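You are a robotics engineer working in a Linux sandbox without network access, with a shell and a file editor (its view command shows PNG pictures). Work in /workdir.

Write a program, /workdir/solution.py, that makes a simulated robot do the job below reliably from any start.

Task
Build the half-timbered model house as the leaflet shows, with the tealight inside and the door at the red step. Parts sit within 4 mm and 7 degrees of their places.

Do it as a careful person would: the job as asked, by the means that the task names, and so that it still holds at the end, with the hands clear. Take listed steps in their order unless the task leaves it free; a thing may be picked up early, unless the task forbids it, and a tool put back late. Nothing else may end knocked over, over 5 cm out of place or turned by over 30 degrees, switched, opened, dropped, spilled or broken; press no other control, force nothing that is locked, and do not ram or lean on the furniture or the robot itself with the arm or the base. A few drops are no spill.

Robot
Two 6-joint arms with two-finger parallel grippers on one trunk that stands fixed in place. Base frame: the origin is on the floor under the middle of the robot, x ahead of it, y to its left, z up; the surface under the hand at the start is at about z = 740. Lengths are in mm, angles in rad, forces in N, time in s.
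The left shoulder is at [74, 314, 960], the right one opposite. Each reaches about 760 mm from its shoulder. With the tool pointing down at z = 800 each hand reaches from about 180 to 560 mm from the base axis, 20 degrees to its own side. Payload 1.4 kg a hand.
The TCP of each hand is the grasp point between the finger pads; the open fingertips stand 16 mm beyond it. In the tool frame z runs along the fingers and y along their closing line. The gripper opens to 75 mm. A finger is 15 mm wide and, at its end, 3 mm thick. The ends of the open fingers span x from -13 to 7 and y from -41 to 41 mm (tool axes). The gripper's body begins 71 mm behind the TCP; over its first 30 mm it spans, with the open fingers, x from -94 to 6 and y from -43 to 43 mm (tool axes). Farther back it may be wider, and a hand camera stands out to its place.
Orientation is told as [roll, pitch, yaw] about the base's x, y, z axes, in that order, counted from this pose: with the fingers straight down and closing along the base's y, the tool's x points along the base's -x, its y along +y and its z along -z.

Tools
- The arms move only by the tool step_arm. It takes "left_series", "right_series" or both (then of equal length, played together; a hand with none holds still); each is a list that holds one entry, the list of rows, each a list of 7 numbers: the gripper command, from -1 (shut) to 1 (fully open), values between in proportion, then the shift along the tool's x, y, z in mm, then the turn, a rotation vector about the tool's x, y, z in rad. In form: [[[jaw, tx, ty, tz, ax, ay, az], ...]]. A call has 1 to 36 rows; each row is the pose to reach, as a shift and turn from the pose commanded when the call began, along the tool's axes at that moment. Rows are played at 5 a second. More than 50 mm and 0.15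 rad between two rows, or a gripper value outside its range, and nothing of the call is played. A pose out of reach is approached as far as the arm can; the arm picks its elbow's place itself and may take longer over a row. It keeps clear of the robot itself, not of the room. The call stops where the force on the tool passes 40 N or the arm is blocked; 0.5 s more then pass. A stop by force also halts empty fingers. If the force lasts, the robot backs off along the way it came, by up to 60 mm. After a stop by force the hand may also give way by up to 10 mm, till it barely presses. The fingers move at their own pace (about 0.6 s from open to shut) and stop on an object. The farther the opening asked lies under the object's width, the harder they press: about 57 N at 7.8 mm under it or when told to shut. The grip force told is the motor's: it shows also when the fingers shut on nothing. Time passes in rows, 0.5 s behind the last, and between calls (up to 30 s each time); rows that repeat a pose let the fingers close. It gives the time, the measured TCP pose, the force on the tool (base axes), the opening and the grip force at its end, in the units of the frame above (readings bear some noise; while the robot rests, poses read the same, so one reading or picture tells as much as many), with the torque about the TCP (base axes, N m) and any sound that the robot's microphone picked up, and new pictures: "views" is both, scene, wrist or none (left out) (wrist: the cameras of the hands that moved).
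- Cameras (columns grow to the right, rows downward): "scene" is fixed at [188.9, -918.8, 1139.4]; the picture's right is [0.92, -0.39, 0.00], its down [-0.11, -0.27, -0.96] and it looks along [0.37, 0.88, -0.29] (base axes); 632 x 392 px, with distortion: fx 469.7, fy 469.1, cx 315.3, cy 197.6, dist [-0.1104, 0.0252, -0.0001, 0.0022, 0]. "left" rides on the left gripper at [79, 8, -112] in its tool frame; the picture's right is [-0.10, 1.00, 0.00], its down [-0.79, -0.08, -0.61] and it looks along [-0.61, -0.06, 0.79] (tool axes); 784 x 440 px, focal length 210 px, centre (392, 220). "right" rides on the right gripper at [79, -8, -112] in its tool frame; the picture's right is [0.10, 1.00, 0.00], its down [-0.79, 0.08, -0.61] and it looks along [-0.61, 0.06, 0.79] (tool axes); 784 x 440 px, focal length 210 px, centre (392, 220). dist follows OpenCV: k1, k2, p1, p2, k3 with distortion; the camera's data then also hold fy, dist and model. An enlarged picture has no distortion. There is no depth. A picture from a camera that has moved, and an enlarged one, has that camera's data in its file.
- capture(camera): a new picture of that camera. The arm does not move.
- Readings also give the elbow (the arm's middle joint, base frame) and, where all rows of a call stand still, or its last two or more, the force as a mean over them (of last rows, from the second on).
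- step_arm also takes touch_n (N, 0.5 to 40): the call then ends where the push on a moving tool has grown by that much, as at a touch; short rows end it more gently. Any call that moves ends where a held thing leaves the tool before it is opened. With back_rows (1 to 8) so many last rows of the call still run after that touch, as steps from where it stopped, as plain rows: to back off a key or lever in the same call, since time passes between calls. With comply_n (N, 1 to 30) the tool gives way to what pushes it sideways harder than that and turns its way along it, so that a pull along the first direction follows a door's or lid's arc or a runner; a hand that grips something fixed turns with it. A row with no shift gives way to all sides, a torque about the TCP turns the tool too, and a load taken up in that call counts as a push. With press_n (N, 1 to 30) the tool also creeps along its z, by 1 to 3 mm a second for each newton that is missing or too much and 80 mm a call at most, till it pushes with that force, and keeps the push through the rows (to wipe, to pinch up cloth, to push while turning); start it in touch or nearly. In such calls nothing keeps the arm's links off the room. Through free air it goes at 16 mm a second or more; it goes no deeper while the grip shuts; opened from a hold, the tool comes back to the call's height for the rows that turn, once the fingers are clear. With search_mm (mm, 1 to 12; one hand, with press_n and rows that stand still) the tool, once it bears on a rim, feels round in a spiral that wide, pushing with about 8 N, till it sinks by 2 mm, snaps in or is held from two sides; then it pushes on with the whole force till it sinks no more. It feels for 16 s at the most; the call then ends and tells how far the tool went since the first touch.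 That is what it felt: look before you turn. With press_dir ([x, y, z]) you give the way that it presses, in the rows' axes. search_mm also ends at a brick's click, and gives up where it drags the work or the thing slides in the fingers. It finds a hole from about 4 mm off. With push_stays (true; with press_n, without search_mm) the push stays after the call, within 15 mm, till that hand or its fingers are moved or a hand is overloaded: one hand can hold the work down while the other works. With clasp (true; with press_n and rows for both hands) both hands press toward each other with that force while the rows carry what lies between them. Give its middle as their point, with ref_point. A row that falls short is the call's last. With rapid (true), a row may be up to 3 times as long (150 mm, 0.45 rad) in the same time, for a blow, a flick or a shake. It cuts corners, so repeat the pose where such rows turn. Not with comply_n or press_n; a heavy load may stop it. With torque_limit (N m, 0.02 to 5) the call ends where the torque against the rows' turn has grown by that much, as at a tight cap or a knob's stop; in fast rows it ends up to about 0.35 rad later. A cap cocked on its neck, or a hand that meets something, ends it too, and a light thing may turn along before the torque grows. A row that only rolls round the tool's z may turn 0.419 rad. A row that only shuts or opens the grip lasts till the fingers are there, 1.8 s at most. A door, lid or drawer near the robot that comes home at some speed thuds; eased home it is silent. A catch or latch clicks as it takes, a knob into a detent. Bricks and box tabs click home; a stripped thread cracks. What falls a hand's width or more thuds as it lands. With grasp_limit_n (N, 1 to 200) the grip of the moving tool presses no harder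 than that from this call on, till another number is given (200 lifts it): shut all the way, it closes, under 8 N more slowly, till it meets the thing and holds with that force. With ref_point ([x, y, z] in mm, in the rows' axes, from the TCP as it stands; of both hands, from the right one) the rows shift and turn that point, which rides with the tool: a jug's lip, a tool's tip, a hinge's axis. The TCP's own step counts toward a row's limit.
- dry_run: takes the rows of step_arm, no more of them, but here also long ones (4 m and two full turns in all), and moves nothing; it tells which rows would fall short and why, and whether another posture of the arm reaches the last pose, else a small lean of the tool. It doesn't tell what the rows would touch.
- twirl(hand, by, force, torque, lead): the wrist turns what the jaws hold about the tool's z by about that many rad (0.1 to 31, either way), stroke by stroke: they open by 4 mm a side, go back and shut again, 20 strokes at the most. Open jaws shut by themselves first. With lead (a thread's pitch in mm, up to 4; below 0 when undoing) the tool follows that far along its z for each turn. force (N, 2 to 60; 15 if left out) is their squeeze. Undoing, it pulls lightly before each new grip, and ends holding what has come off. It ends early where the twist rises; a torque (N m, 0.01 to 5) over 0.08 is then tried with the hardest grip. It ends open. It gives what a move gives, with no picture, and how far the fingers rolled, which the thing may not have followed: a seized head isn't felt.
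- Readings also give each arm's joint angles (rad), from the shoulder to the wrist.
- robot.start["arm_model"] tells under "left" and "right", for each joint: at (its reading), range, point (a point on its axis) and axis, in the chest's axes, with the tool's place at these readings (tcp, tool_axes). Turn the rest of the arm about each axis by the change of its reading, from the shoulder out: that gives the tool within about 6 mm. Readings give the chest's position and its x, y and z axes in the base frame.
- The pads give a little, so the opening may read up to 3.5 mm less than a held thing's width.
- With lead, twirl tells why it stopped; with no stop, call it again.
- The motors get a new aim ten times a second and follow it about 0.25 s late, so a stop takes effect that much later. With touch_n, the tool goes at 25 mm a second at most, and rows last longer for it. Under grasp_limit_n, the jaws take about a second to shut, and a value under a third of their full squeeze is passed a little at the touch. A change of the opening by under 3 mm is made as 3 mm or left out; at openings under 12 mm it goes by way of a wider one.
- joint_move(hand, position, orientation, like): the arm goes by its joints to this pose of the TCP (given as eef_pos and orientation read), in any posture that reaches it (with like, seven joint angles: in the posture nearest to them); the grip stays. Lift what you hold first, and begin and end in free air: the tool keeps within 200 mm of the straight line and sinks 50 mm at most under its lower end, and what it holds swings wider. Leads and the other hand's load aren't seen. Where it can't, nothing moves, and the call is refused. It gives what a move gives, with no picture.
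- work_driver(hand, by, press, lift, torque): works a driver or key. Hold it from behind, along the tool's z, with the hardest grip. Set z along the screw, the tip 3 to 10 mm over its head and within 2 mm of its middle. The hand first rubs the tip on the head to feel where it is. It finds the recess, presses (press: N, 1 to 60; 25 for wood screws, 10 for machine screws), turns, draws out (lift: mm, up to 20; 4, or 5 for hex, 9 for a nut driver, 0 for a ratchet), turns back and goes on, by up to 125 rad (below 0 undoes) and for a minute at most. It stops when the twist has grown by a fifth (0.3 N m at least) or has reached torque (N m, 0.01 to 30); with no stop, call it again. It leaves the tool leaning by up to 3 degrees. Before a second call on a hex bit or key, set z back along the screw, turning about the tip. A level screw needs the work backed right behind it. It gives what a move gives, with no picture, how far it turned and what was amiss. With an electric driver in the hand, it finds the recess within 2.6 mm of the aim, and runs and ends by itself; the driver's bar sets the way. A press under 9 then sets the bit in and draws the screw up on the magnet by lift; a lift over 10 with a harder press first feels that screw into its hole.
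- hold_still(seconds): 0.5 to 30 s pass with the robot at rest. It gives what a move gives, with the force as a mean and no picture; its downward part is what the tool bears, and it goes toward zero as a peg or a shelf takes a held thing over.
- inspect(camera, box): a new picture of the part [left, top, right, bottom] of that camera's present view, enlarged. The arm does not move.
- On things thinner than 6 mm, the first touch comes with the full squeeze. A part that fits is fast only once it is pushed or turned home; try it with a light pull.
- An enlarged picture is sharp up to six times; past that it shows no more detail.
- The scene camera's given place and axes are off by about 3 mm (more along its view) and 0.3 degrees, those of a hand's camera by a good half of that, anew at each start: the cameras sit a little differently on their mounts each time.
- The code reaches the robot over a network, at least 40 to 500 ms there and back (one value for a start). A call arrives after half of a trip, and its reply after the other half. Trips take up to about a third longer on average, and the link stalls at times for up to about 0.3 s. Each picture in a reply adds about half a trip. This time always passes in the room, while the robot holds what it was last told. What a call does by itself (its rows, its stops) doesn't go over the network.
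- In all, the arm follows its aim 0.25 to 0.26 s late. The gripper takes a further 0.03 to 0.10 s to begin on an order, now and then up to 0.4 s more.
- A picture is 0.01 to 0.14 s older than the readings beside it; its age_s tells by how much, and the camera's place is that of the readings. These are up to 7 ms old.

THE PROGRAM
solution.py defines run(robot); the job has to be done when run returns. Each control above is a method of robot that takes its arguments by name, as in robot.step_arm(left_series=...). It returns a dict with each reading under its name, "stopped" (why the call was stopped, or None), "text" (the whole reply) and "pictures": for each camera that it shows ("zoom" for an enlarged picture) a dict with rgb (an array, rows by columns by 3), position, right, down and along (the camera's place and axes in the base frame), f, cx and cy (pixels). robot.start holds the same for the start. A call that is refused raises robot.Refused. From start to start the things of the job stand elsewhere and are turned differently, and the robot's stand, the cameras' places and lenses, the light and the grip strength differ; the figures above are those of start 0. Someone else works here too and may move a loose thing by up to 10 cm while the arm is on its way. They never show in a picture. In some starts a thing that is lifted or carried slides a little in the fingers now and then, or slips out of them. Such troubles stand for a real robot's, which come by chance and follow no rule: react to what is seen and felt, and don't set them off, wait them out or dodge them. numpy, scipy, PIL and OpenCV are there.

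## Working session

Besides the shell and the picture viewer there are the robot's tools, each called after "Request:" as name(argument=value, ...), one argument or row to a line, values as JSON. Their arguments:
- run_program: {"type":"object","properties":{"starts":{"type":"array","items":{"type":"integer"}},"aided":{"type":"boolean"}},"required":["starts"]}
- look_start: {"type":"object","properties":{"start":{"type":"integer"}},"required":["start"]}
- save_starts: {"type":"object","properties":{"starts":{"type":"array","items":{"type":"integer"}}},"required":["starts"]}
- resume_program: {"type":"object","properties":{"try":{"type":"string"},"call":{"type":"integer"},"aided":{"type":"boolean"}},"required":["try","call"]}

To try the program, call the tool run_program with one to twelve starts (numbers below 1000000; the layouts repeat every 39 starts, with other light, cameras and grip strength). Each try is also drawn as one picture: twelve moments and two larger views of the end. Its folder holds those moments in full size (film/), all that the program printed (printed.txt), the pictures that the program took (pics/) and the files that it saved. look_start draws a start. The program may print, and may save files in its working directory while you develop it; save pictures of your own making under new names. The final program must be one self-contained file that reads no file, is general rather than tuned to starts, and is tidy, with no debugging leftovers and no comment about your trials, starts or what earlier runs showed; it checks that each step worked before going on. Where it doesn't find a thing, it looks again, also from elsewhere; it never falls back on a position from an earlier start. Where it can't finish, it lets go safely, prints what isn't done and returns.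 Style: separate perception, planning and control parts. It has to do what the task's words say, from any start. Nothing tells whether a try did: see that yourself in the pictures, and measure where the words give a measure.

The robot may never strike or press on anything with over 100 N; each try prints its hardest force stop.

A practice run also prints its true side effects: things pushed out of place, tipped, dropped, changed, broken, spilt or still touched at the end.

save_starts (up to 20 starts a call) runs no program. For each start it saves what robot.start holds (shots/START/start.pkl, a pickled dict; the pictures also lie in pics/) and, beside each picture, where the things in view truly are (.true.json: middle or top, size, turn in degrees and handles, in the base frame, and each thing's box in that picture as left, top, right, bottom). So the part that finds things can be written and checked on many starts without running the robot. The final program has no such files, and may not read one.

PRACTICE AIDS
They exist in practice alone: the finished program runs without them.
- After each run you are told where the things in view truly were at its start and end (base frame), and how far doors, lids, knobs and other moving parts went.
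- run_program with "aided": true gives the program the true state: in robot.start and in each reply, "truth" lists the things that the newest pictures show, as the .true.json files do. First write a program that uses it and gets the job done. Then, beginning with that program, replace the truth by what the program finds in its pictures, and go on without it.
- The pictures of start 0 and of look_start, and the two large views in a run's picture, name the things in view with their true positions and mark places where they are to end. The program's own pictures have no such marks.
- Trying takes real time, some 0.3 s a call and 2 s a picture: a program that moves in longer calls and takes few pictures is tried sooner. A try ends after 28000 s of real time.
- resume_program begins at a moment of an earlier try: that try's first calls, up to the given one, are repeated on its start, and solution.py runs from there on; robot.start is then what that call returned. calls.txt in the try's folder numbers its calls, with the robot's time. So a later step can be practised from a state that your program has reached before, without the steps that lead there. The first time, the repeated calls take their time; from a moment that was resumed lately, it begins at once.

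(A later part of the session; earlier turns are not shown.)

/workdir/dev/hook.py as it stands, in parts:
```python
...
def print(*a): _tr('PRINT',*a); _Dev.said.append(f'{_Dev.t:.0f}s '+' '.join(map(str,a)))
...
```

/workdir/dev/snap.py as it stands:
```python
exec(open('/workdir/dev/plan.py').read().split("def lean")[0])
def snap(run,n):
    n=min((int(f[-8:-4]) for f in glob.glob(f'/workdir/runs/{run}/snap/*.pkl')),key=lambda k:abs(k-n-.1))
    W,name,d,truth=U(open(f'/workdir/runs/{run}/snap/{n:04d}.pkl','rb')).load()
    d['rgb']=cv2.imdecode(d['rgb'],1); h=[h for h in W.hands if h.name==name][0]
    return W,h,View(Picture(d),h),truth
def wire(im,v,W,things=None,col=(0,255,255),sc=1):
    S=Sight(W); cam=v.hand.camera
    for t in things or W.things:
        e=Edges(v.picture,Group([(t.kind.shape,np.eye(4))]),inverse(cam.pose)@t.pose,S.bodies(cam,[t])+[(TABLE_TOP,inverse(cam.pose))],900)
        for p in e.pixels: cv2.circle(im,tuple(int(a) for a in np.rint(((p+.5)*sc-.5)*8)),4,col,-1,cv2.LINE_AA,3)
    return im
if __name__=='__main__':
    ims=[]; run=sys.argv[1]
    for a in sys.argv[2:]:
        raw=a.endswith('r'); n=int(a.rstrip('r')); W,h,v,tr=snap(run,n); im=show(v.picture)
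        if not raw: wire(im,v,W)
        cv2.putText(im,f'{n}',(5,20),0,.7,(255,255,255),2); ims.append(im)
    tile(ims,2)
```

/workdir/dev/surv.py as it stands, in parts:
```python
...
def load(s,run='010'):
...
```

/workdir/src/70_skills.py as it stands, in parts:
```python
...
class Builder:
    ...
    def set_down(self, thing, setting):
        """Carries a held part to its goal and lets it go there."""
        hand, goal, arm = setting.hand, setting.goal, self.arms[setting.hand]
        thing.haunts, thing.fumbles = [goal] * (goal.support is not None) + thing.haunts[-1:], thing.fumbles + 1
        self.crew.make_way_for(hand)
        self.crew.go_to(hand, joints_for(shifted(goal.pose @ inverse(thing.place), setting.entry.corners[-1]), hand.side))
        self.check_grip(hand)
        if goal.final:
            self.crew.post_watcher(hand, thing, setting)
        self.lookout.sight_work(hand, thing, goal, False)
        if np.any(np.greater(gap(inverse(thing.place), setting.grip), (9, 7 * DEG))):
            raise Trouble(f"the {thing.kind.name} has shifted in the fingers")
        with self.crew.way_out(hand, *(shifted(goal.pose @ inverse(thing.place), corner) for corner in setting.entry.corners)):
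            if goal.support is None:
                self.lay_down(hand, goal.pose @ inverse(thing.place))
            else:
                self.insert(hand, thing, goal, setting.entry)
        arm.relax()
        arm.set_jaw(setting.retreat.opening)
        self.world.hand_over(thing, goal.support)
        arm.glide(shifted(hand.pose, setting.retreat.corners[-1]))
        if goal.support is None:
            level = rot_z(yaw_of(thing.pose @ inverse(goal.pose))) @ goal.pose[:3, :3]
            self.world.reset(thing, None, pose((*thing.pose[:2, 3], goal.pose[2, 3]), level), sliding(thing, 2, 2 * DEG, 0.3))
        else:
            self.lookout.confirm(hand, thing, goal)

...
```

View /workdir/v/m.png

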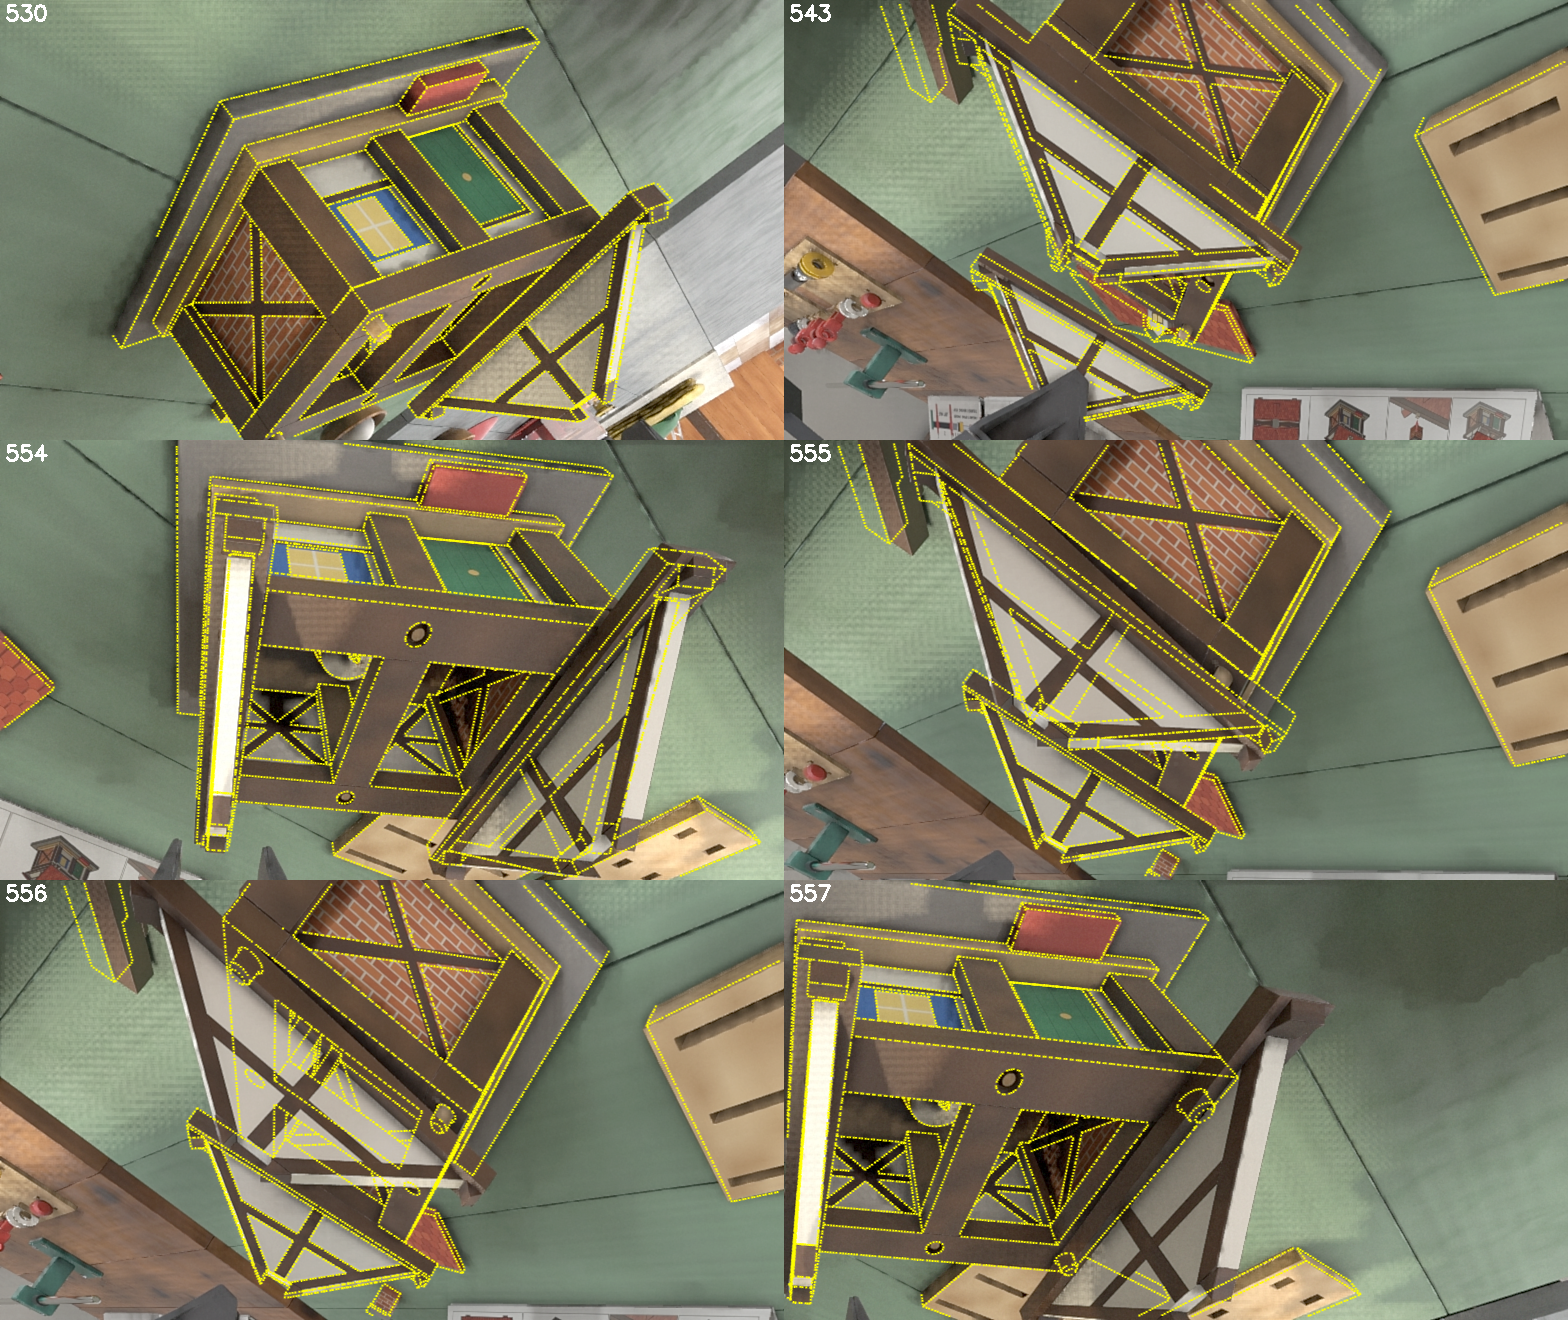

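```bash
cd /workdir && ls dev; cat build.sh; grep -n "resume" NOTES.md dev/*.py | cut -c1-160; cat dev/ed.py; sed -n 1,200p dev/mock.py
```

```text
all.sh
ba.py
base0.py
base1.py
calls.py
dabs.py
drags.py
ed.py
ends.py
exp_far.py
fall.py
first.py
geometry_old.py
hook.py
ins.sh
kin0.py
lenient.py
lib.py
mock.py
models.py
multi.py
new.py
plan.py
q.py
seg.sh
shoves.py
shovestat.py
snap.py
stat.py
state.py
sum.py
surv.py
tru.py
vision_old.py
#!/bin/bash
# ./build.sh [extra dev files...]  -> solution.py
cd /workdir; : > solution.py; first=1
for f in src/*.py "$@"; do [ $first = 1 ] || printf '\n\n' >> solution.py; first=0; cat $f >> solution.py; done
python3 -m py_compile solution.py
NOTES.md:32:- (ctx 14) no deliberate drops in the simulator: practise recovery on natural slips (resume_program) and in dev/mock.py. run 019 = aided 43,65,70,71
dev/hook.py:72:    """the state before each move, for resume_program"""
def edit(f,*pairs):
    f='/workdir/'+f; s=open(f).read()
    for a,b in pairs:
        assert s.count(a)==1,(f,a,s.count(a))
        s=s.replace(a,b)
    open(f,'w').write(s)
def swap(f,start,end,new):
    """replaces from the line holding start up to (not including) the line holding end"""
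    f='/workdir/'+f; s=open(f).read(); assert s.count(start)==1,(start,s.count(start)); i=s.rfind('\n',0,s.index(start))+1
    j=len(s) if end is None else s.rfind('\n',0,s.index(end,i+len(start)))+1
    open(f,'w').write(s[:i]+new+s[j:])
"""kinematic stand-in for the robot: python3 dev/mock.py LAYOUT [event=callno ...]"""
import os; os.environ['OPENBLAS_NUM_THREADS']='1'
exec(open('/workdir/dev/plan.py').read().split("def lean")[0])
class Mock:
    class Refused(Exception): pass
    def __init__(s,n,events={}):
        W,G=world(n); s.rng=np.random.default_rng(n); s.t=0; s.events=events; s.grabs=0
        s.things=W.things; s.plinth=W.things[0]
        for t in s.things:
            if t.support is None: t.place=flat_pose(*t.pose[:2,3],TABLE_Z+t.kind.stand,yaw_of(t.pose))
        s.h={h.name:h for h in W.hands}; s.mount={}; s.cmd={}; s.held={}
        for h in W.hands:
            h.errors[-6:]=0; s.mount[h.name]=h.camera.place@twist_pose(s.rng.normal(size=6)*[1,1,1,.002,.002,.002]); h.read_joints=np.array([-.5,.1,1.6,1.4,1.57,-.5]); h.update(); s.cmd[h.name]=forward(h.read_joints,h.side); h.opening=75.
        s.start=s.reply(); s.start['pictures']={n:s.render(n,[0,0,784,440]) for n in s.h}
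    def reply(s,stopped=None):
        r=dict(stopped=stopped,text='',time_s=s.t)
        for n,h in s.h.items():
            T=forward(h.read_joints,h.side); r[n+'_eef_pos']=T[:3,3].tolist(); r[n+'_orientation']=Rotation.from_matrix(T[:3,:3]@FINGERS_DOWN).as_euler('xyz').tolist(); r[n+'_width']=round(h.opening,1); r[n+'_force']=[0,0,0]; r[n+'_joint angles']=[0]*7
        return r
    def render(s,n,box):
        h=s.h[n]; z=784/(box[2]-box[0]); f=210*z; c=(np.array([392,220])-box[:2])*z; cam=h.camera.pose; back=inverse(cam); K=2
        im=np.full((440*K,784*K,3),140,np.uint8); D=np.zeros((440*K,784*K),np.float32)
        bodies=[(t.kind.shape,t.pose) for t in s.things]+[(sh,o.pose@p) for o in s.h.values() for sh,p in hand_bodies(o.opening) if sh is not CAMERA_MOUNT or o is not h]+[(TOP,np.eye(4))]
        for sh,p in bodies:
            T=back@p
            for so in sh.solids:
                P=apply(T,so.corners)
                for face,pl in zip(so.faces,so.planes):
                    nrm=T[:3,:3]@pl[:3]; d=nrm@P[face[0]]
                    if d>=0: continue
                    Q=P[face]
                    if Q[:,2].max()<5: continue
                    if Q[:,2].min()<5:
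                        R=[]
                        for a,b in zip(Q,np.roll(Q,-1,0)):
                            if a[2]>=5: R.append(a)
                            if (a[2]>=5)!=(b[2]>=5): R.append(a+(b-a)*(5-a[2])/(b[2]-a[2]))
                        Q=np.array(R)
                    u=(f*Q[:,:2]/Q[:,2:]+c)*K-.5; lo=np.maximum(np.floor(u.min(0)),0).astype(int); hi=np.minimum(np.ceil(u.max(0))+1,(784*K,440*K)).astype(int)
                    if (hi<=lo).any(): continue
                    X=np.arange(lo[0],hi[0],dtype=np.float32)[None]; Y=np.arange(lo[1],hi[1],dtype=np.float32)[:,None]
                    e=np.roll(u,-1,0)-u; sg=np.sign((u[:,0]*e[:,1]-u[:,1]*e[:,0]).sum()); m=True
                    for a,b in zip(u.astype(np.float32),(e*sg).astype(np.float32)): m=m&(b[0]*(Y-a[1])>=b[1]*(X-a[0]))
                    w=np.float32(nrm/d); inv=(w[0]*((X+.5)/K-np.float32(c[0]))/f+w[2])+w[1]*((Y+.5)/K-np.float32(c[1]))/f
                    Dv=D[lo[1]:hi[1],lo[0]:hi[0]]; m&=inv>Dv; Dv[m]=inv[m]
                    im[lo[1]:hi[1],lo[0]:hi[0]][m]=np.array(list(COLOURS.values())[so.colour])*(.78+.25*(p[:3,:3]@pl[:3])@[.4,.25,.88])
        told=forward(h.read_joints,h.side)@s.mount[n]
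        return dict(rgb=cv2.resize(im,(784,440),interpolation=cv2.INTER_AREA),f=f,cx=c[0],cy=c[1],position=told[:3,3],right=told[:3,0],down=told[:3,1],along=told[:3,2])
    def inspect(s,camera,box): s.t+=.4; return dict(pictures=dict(zoom=s.render(camera,np.array(box,float))),text='',stopped=None)
    def hold_still(s,seconds): s.t+=seconds; return s.reply()
    def joint_move(s,hand,position,orientation,like=None):
        s.cmd[hand]=pose(position,Rotation.from_euler('xyz',orientation).as_matrix()@FINGERS_DOWN); s.t+=1; return s.reply()
    def seats(s,t):
        out=[(s.plinth,pl@tu) for st in LEAFLET for k,pl in st if k is t.kind for tu in k.turns]
        return out+[(r,pl@pose(rotation=rot_z(a*np.pi/2))) for r in s.things for k,pl in RACKED.get(r.kind,()) if k.depth==t.kind.depth for a in range(4)]
    def let_go(s,n,rest=None):
        t=s.held.pop(n); T=t.pose
        for sup,pl in s.seats(t) if rest is None else ():
            d,a=gap(T,sup.pose@pl)
            if d<9 and a<20*DEG: t.support,t.place=sup,pl; return
        t.support,t.place=None,T if rest is None and T[2,2]<.9 else flat_pose(*T[:2,3],0,yaw_of(T))@(pose((0,0,TABLE_Z+t.kind.stand)) if rest is None else rest)
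    def step_arm(s,**k):
        n='left' if 'left_series' in k else 'right'; h=s.h[n]; rows=np.array(k[n+'_series'][0]); assert len(rows)<=36; last=c0=s.cmd[n]
        for r in rows:
            T=c0@twist_pose(r[1:]); d,a=gap(last,T); assert d<=50 and a<=.15 and abs(r[0])<=1,(d,a,r); last=T
        s.cmd[n]=T; h.read_joints=joints_for(T,h.side)+s.rng.normal(size=6)*.0007; h.read_joints-=push_lead(h.read_joints,h.side,UP*(.3+(s.held[n].kind.weight if n in s.held else 0))); h.update(); s.t+=.8+.2*len(rows); want=(rows[-1,0]+1)*37.5
        if n in s.held:
            t=s.held[n]; s.moves+=1
            if want>h.opening: s.let_go(n); h.opening=want
            else:
                ev=s.events.get(f'g{s.grabs}m{s.moves}')
                if ev=='slide': t.place=pose((0,0,PAD))@twist_pose(np.array([2,0,3,0,.12,0]))@pose((0,0,-PAD))@t.place
                if ev=='drop':
                    R=[t.kind.lying(r,TABLE_Z) for r in t.kind.falls] or [None]
                    s.let_go(n,R[s.rng.integers(len(R))]); t.place=next(p for k in range(999) if clearance([(t.kind.hull,np.eye(4))],(p:=shifted(t.place,np.r_[s.rng.normal(size=2)*k*2,0]))[None],[Body(o.kind.hull,o.pose) for o in s.things if o is not t])>8 and 230<p[0,3]<650); h.opening=0; return s.reply('the held thing left the tool')
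                low=max([-(inverse(sup.pose@pl)@t.pose)[2,3] for sup,pl in s.seats(t) if gap(t.pose,sup.pose@pl)[0]<40 and gap(t.pose,sup.pose@pl)[1]<.4]+[TABLE_Z-corners_of(t)[:,2].min()])
                if low>0:
                    nr=t.pose[:3,2] if t.pose[2,2]>.5 else UP; Jn=tool_jacobian(h.joints,h.side).T@np.r_[nr,np.cross(t.pose[:3,3]-h.pose[:3,3],nr)]; h.read_joints=h.read_joints+Jn/STIFFNESS*low/(Jn@(Jn/STIFFNESS)); h.update()
        elif want<1 and h.opening>1:
            h.opening=0; best=None
            for t in s.things:
                T=inverse(h.pose)@t.pose
                if np.linalg.norm(T[:3,3])>130: continue
                for pt,ang,w,_ in t.kind.holds:
                    d=apply(T,pt)-(0,0,PAD); ax=np.array([0,1.,0]) if ang is None else T[:3,:3]@(ang if np.ndim(ang) else [np.cos(ang),np.sin(ang),0])
                    c=np.linalg.norm(d)+8*(1-abs(ax[1]))
                    if c<12 and (best is None or c<best[0]): best=c,t,T,d,ax*np.sign(ax[1]),w
            if best:
                c,t,T,d,ax,w=best; cr=np.cross(ax,[0,1,0]); t.support=h; t.place=shifted(turned_about(T,d+(0,0,PAD),rot_exp(unit(cr)*np.arcsin(np.linalg.norm(cr)))),(0,-d[1],0)); s.held[n]=t; h.opening=w-1.5; s.grabs+=1; s.moves=0
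                ev=s.events.get(f'g{s.grabs}')
                if ev: o=s.things[int(ev)]; o.place=shifted(turned_about(o.place,o.place[:3,3],rot_z(.3)),(-30,45,0))
        else: h.opening=want
        return s.reply()
TOP=Shape([block(150,990,-620,730,700,740,TABLE)])
if __name__=='__main__':
    exec(open('/workdir/dev/hook.py').read()); _Dev.snap='snap' in sys.argv
    n=int(sys.argv[1]); os.makedirs(f'/workdir/mock/{n}',exist_ok=True); os.chdir(f'/workdir/mock/{n}')
    m=Mock(n,dict(a.split('=') for a in sys.argv[2:] if '=' in a))
    _wrap(Builder,'shove',before=lambda b,s:setattr(m,'shoving',s))
    def _pushed(*a):
        t=min((t for t in m.things if t.kind is m.shoving.thing.kind),key=lambda t:gap(t.pose,m.shoving.thing.pose)[0]); P=m.shoving.thing.pose; t.place=P@twist_pose(pose_twist(m.shoving.path[-1])*(1+.1*m.rng.normal(size=6)))@inverse(P)@t.place; t.place=flat_pose(*t.place[:2,3],TABLE_Z+t.kind.stand,yaw_of(t.place))
    _wrap(Arm,'push',after=_pushed)
    run(m)
    _bi.print('truly on plinth:',sum(t.support is m.plinth for t in m.things))
```

```bash
cd /workdir && cp solution.py /tmp/solution_025.py && sed -n 524,534p runs/025_start183/calls.txt && cat > solution.py <<'E'
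import pickle, cv2, numpy as np
def run(robot):
    C=pickle.load(open('/workdir/runs/025_start183/calls.pkl','rb'))
    ims=[]
    def look(n):
        im=np.ascontiguousarray(robot.capture(camera='right')['pictures']['right']['rgb'][...,::-1]); cv2.putText(im,str(n),(5,20),0,.7,(255,255,255),2); cv2.imwrite(f'look{n}.png',im)
    look(525)
    for c in C:
        if 526<=c['n']<=532:
            r=getattr(robot,c['name'])(**c['args']); print(c['n'],r['time_s'],r['right_eef_pos'],c['reply']['right_eef_pos'],r['right_force'],r.get('heard'))
            look(c['n'])
E
```

```text
524 986.6 s inspect
525 988.1 s inspect
526 992.7 s step_arm
527 994.8 s step_arm
528 997.0 s step_arm
529 999.0 s step_arm
530 1000.1 s step_arm
531 1001.2 s step_arm
532 1003.1 s step_arm
533 1003.2 s inspect
534 1003.5 s inspect
```

Request:
resume_program(
  try="025_start183",
  call=525,
)

```text
start 183: the program ran to its end; ended at 1004 s after 15 calls; force stops 0; side effects: none; picture: runs/026_start183/film.png
truly, at the start (base frame, mm): house plinth middle [371.0, 53.0, 754.0], turned 158.0 degrees; electric tealight middle [631.0, 241.0, 756.0], turned 157.0 degrees; corner post middle [401.0, 506.0, 803.0], turned 7.0 degrees; corner post middle [453.0, 513.0, 803.0], turned -83.0 degrees; corner post middle [505.0, 519.0, 803.0], turned 7.0 degrees; corner post middle [408.0, 454.0, 803.0], turned -83.0 degrees; wall post middle [460.0, 461.0, 797.0], turned 7.0 degrees; wall post middle [511.0, 468.0, 797.0], turned -83.0 degrees; door panel middle [417.0, 361.0, 783.0], turned -92.0 degrees; window panel middle [414.0, 254.0, 783.0], turned -92.0 degrees; plaster panel middle [463.0, 360.0, 783.0], turned -92.0 degrees; plaster panel middle [460.0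, 252.0, 783.0], turned -92.0 degrees; brick panel middle [509.0, 359.0, 783.0], turned -92.0 degrees; brick panel middle [506.0, 251.0, 783.0], turned -92.0 degrees; timber frame middle [349.0, -178.0, 747.0], turned -59.0 degrees; house gable middle [313.0, -410.0, 777.0], turned 149.0 degrees
truly, at the end (base frame, mm): house plinth middle [331.0, 77.0, 754.0], turned 170.0 degrees; corner post middle [265.0, 135.0, 810.0], turned -101.0 degrees; corner post middle [413.0, 107.0, 810.0], turned 170.0 degrees; corner post middle [249.0, 46.0, 810.0], turned -11.0 degrees; corner post middle [396.0, 19.0, 810.0], turned 79.0 degrees; wall post middle [339.0, 121.0, 804.0], turned 169.0 degrees; wall post middle [323.0, 32.0, 804.0], turned 169.0 degrees; door panel middle [376.0, 114.0, 803.0], turned 169.0 degrees; window panel middle [302.0, 128.0, 803.0], turned -11.0 degrees; plaster panel middle [359.0, 25.0, 803.0], turned 170.0 degrees; plaster panel middle [286.0, 39.0, 803.0], turned -11.0 degrees; brick panel middle [405.0, 63.0, 803.0], turned 79.0 degrees; brick panel middle [257.0, 91.0, 803.0], turned -101.0 degrees; timber frame middle [330.0, 77.0, 850.0], turned -11.0 degrees; house gable middle [458.0, 14.0, 748.0], turned -55.0 degrees; house gable middle [307.0, 83.0, 864.0], turned 170.0 degrees
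526 992.0 [253.9, 88.9, 929.6] [251.8, 88.0, 925.9] [-0.1, -0.7, -0.4] None
527 994.4 [253.9, 90.9, 929.8] [252.3, 87.9, 923.2] [-0.8, -1.2, 1.2] None
528 996.7 [254.9, 92.3, 930.3] [252.7, 87.8, 919.2] [0.5, 0.1, 3.0] None
529 999.1 [254.7, 92.5, 930.2] [252.0, 88.2, 919.1] [-1.3, -1.1, 3.3] None
530 1000.4 [254.7, 92.7, 930.8] [252.6, 88.2, 919.9] [-0.5, -1.2, 1.2] None
531 1002.0 [254.6, 92.8, 930.8] [253.4, 89.6, 921.5] [-0.3, -1.4, 0.4] None
532 1004.1 [252.5, 89.5, 976.4] [252.8, 89.6, 976.1] [-1.1, -1.7, -0.5] None
```

```bash
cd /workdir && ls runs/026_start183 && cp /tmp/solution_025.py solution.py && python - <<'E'
import cv2,glob,numpy as np
fs=sorted(glob.glob('/workdir/runs/026_start183/look*.png')); print(fs)
ims=[cv2.imread(f) for f in fs]
ims+= [np.zeros_like(ims[0])]*(-len(ims)%2)
m=np.vstack([np.hstack(ims[i:i+2]) for i in range(0,len(ims),2)]); cv2.imwrite('/workdir/v/m.png',cv2.resize(m,None,fx=.8,fy=.8,interpolation=cv2.INTER_AREA))
E
```

```text
calls.txt
film
film.png
look525.png
look526.png
look527.png
look528.png
look529.png
look530.png
look531.png
look532.png
pics
printed.txt
solution.py
['/workdir/runs/026_start183/look525.png', '/workdir/runs/026_start183/look526.png', '/workdir/runs/026_start183/look527.png', '/workdir/runs/026_start183/look528.png', '/workdir/runs/026_start183/look529.png', '/workdir/runs/026_start183/look530.png', '/workdir/runs/026_start183/look531.png', '/workdir/runs/026_start183/look532.png']
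```

View /workdir/v/m.png

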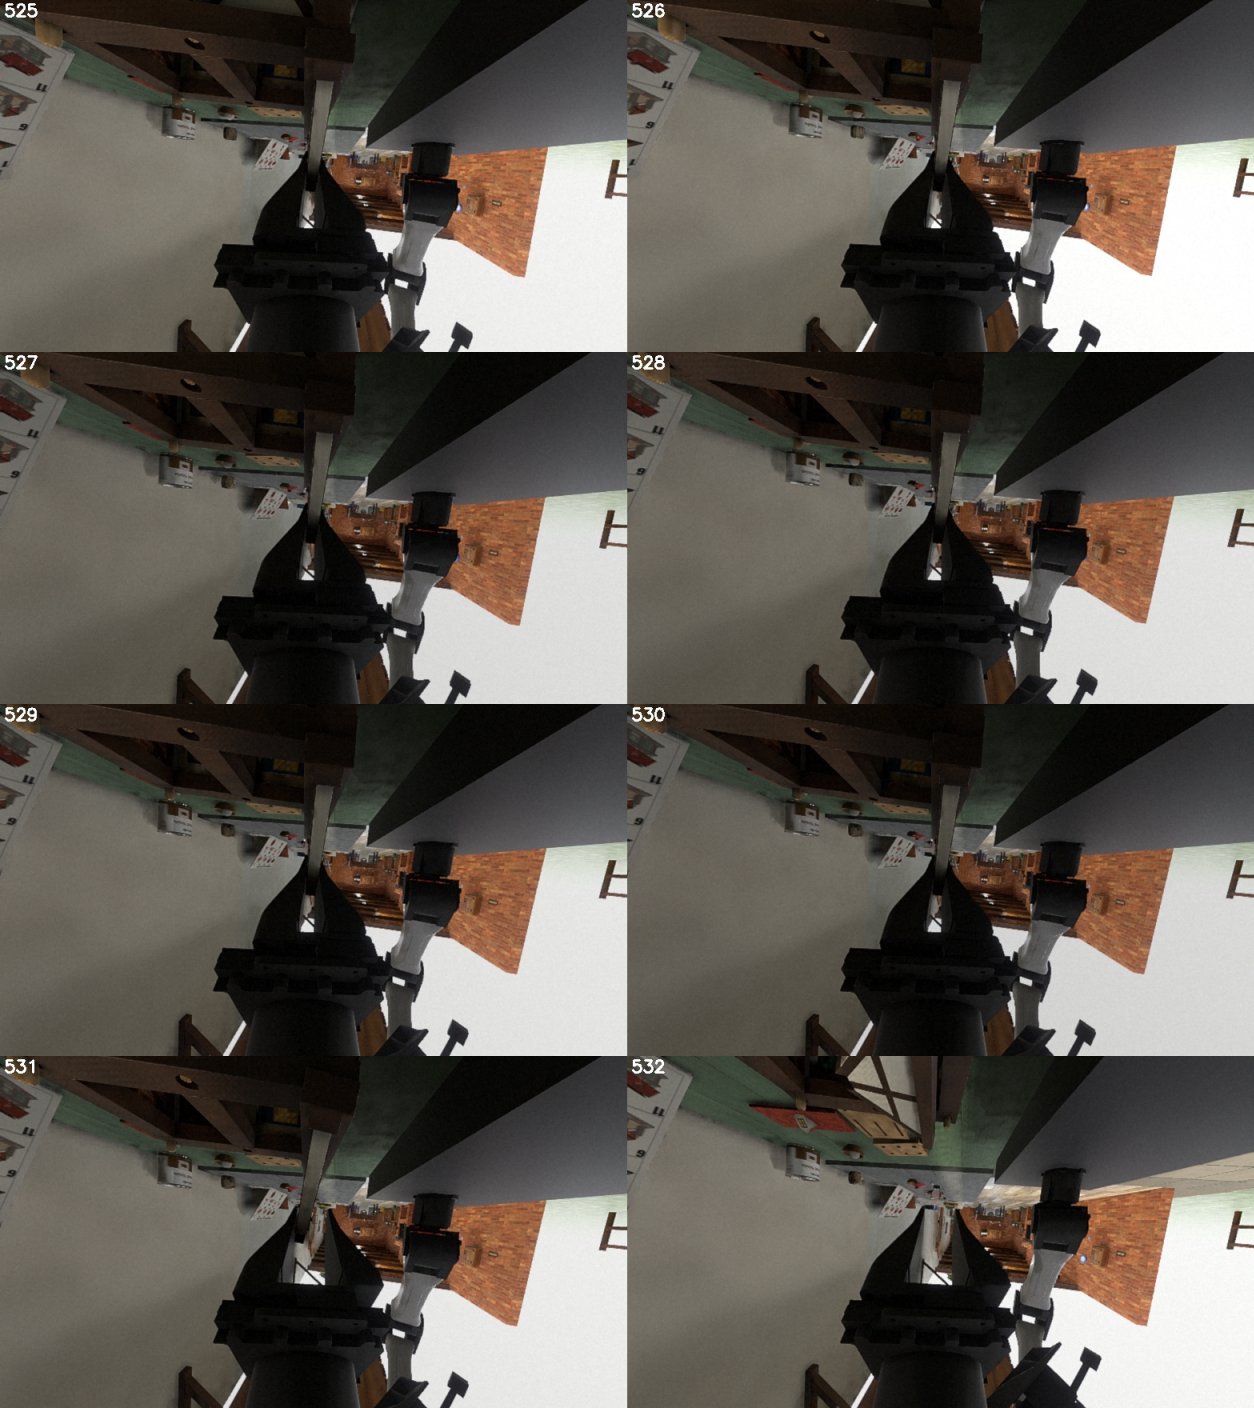

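```bash
cd /workdir && python dev/snap.py 025_start183 516r 518r 519r 521r 522r 524r >/dev/null; python - <<'E'
import pickle,numpy as np
C=pickle.load(open('/workdir/runs/025_start183/calls.pkl','rb'))
for c in C:
    if 512<=c['n']<=523 and c['name']=='step_arm':
        r=c['reply']; print(c['n'],r['time_s'],list(c['args'])[0],len(list(c['args'].values())[0][0]),r['right_eef_pos'],r['right_force'],r['right_moment'],r['right_elbow'])
E
```

```text
512 958.5 right_series 5 [693.0, -364.1, 819.1] [-0.5, 0.8, -1.1] [-0.01, 0.02, -0.01] [316.9, -363.9, 1060.0]
513 963.9 right_series 23 [257.7, 86.5, 951.7] [0.2, 1.4, -0.1] [0.0, 0.02, -0.02] [78.1, -273.1, 1224.0]
514 967.5 left_series 14 [257.5, 86.4, 951.5] [1.0, 1.2, 0.0] [-0.08, 0.02, -0.01] [78.1, -273.1, 1224.0]
517 974.1 right_series 10 [252.5, 87.6, 937.6] [0.7, 0.9, -0.8] [-0.06, -0.01, -0.1] [80.0, -268.0, 1223.1]
520 980.2 right_series 14 [253.8, 88.8, 930.0] [-0.9, 0.3, 0.9] [-0.03, 0.03, -0.02] [83.0, -263.9, 1223.0]
523 986.4 right_series 14 [253.3, 87.8, 927.5] [-0.3, 0.1, 0.8] [-0.06, 0.01, -0.03] [83.0, -262.9, 1222.8]
```

View /workdir/v/m.png

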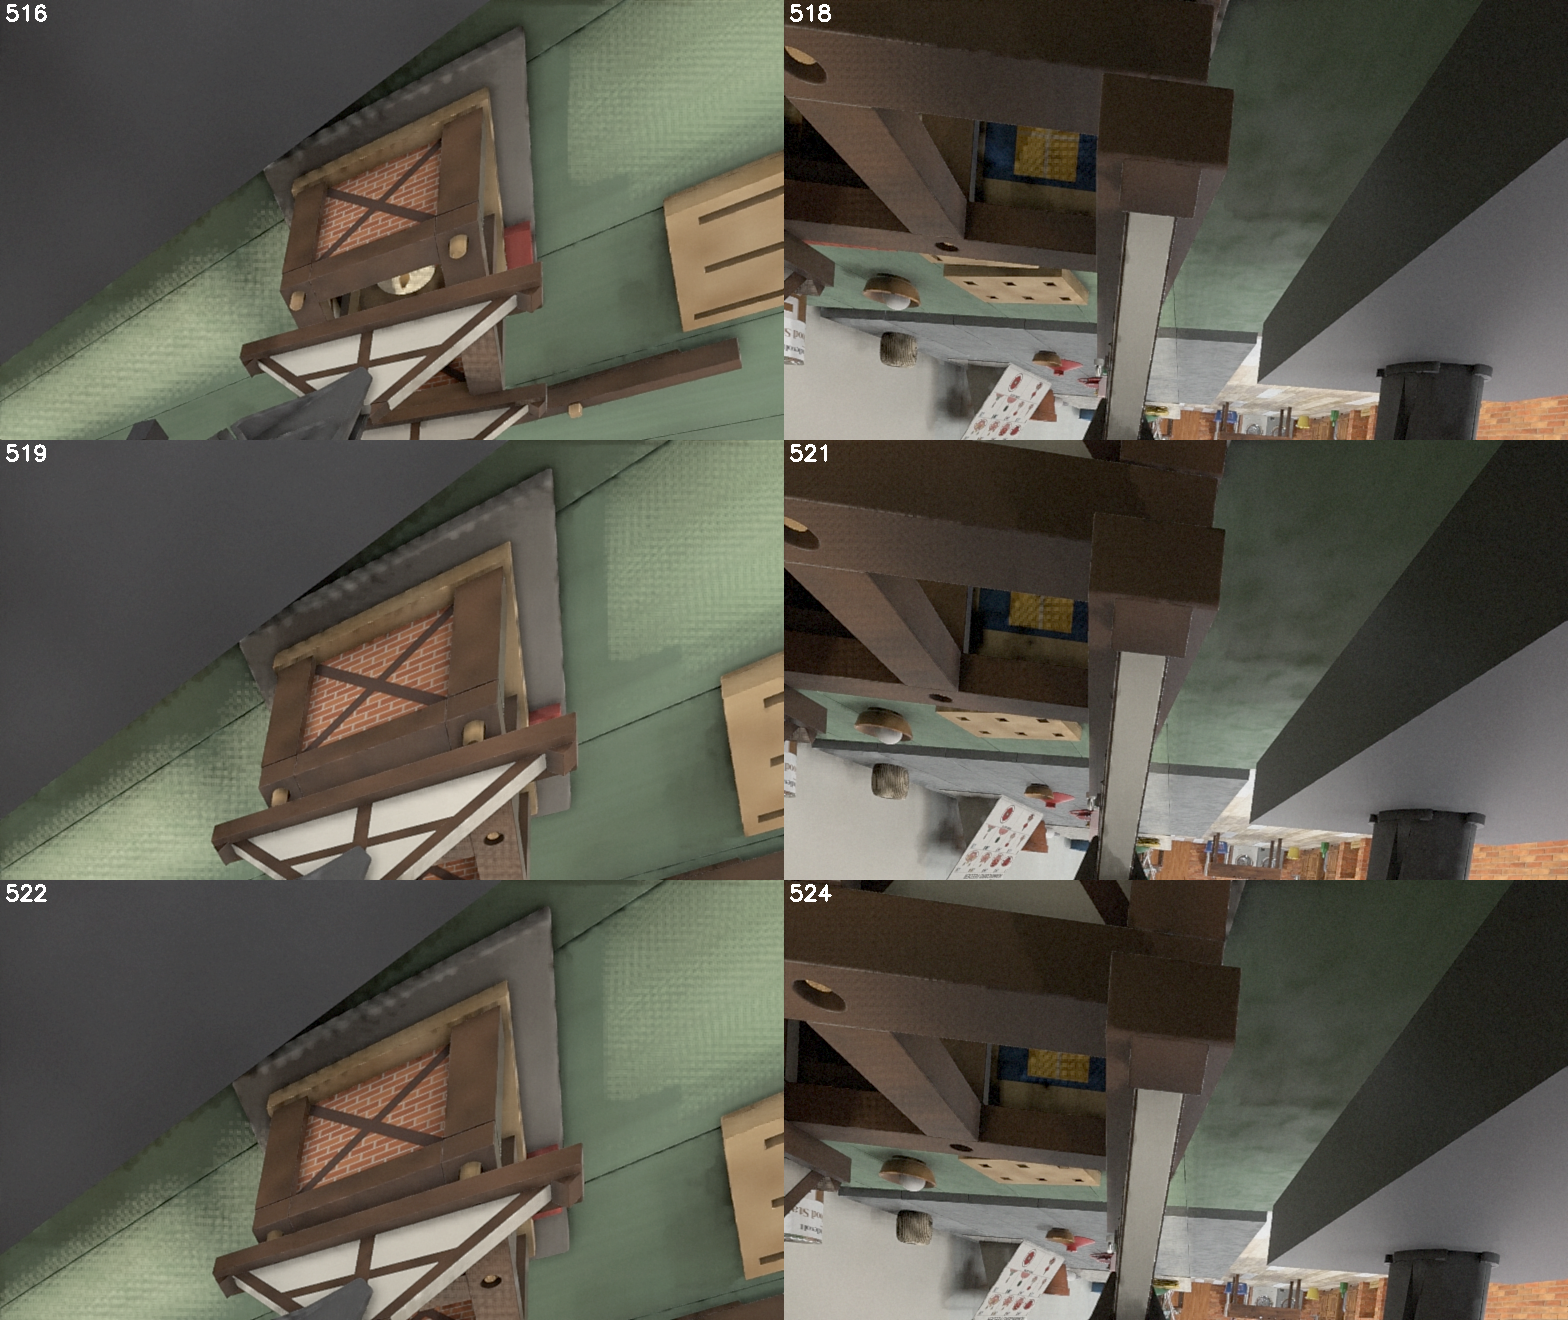

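```bash
cd /workdir && python - <<'E'
import cv2,numpy as np
a=cv2.imread('runs/026_start183/look525.png')[:200,:460]; b=cv2.imread('runs/026_start183/look526.png')[:200,:460]
m=cv2.resize(np.vstack([a,b]),None,fx=2.4,fy=2.4,interpolation=cv2.INTER_CUBIC); cv2.imwrite('v/m.png',np.uint8(255*(m/255.)**.6))
E
cat runs/026_start183/calls.txt | tail -n 18 | head -n 6; ls runs/025_start183/film
```

```text
523 986.4 s step_arm
524 986.6 s inspect
525 988.1 s inspect
526 988.4 s capture
527 992.0 s step_arm
528 992.2 s capture
00_0s.png
01_47s.png
02_97s.png
03_146s.png
04_207s.png
05_298s.png
06_369s.png
07_516s.png
08_713s.png
09_881s.png
10_1037s.png
11_1167s.png
```

View /workdir/v/m.png

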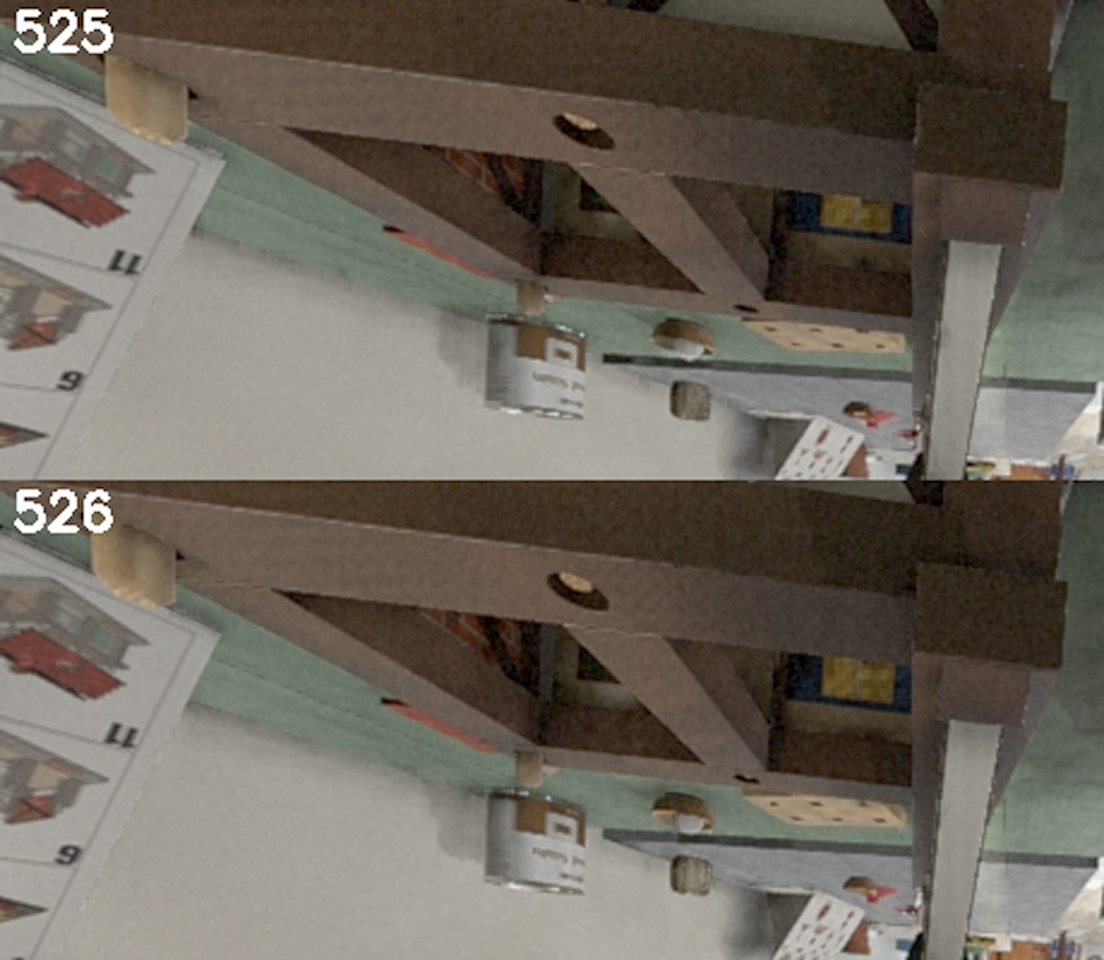

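```bash
cd /workdir; for d in runs/02[15]_start*; do s=$(grep "PRINT Setback" $d/trace.txt | sed -E 's/^ *([0-9]+)\.[0-9] c([0-9]+) *PRINT Setback: (the )?/c\2 /; s/stopped: stopped in row.*/SLIP/; s/isn.t where it was/MISSING/; s/has shifted in the fingers/SHIFT/' | cut -c1-60 | awk '{k=$0; sub(/^c[0-9]+ /,"",k); if(k!=p) printf "%s | ",$0; p=k}' | cut -c1-330); [ -n "$s" ] && echo "${d:5}: $s"; done
```

```text
021_start121: c389 left arm can't reach that far. | c505 timber frame MISSING. | c646 roof half MISSING. | 
021_start125: c310 brick panel stands 4.2 mm and 1 degrees off. | c558 roof half MISSING. | 
021_start127: c1221 there is no way to build the roof half in. | 
021_start135: c81 tealight MISSING. | c555 gable MISSING. | 
021_start141: c129 left arm SLIP | c597 roof half MISSING. | 
021_start143: c19 right arm SLIP | 
021_start149: c385 wall post SHIFT. | c692 gable SHIFT. | 
021_start150: c228 corner post MISSING. | c230 corner post stands 15.4 mm and 17 degrees off. | c444 brick panel stands 12.4 mm and 4 degrees off. | c457 brick panel SHIFT. | c523 brick panel stands 3.5 mm and 1 degrees off. | c843 left arm can't reach that far. | 
021_start154: c13 ridge beam stands elsewhere now. | 
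021_start155: c68 tealight MISSING. | c542 gable SHIFT. | c564 gable stands 6.4 mm and 4 degrees off. | c576 gable SHIFT. | c677 roof half SHIFT. | 
025_start159: c496 gable SHIFT. | c598 roof half MISSING. | 
025_start166: c266 corner post MISSING. | c268 corner post stands 13.1 mm and 16 degrees off. | c621 right arm SLIP | c711 roof half MISSING. | c796 left arm stopped: out of reach. | c933 left arm SLIP | c953 left arm stopped: out of reach. | c980 roof half SHIFT. | 
025_start171: c630 right arm SLIP | 
025_start178: c356 brick panel doesn't show in the hand. | c385 brick panel SHIFT. | c438 brick panel doesn't go into its place. | c487 panel rack MISSING. | c685 left arm SLIP | c754 roof half MISSING. | c935 there is no way to build the roof half in. | 
025_start180: c48 tealight MISSING. | c216 wall post stands 0.9 mm and 8 degrees off. | c398 wall post MISSING. | c419 plinth MISSING. | 
025_start182: c254 tealight doesn't go into its place. | c579 left arm can't reach that far. | 
025_start183: c93 corner post MISSING. | c95 corner post stands 14.6 mm and 15 degrees off. | c534 gable MISSING. | c586 there is no way to build the gable in. | 
025_start189: c607 right arm SLIP | 
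```

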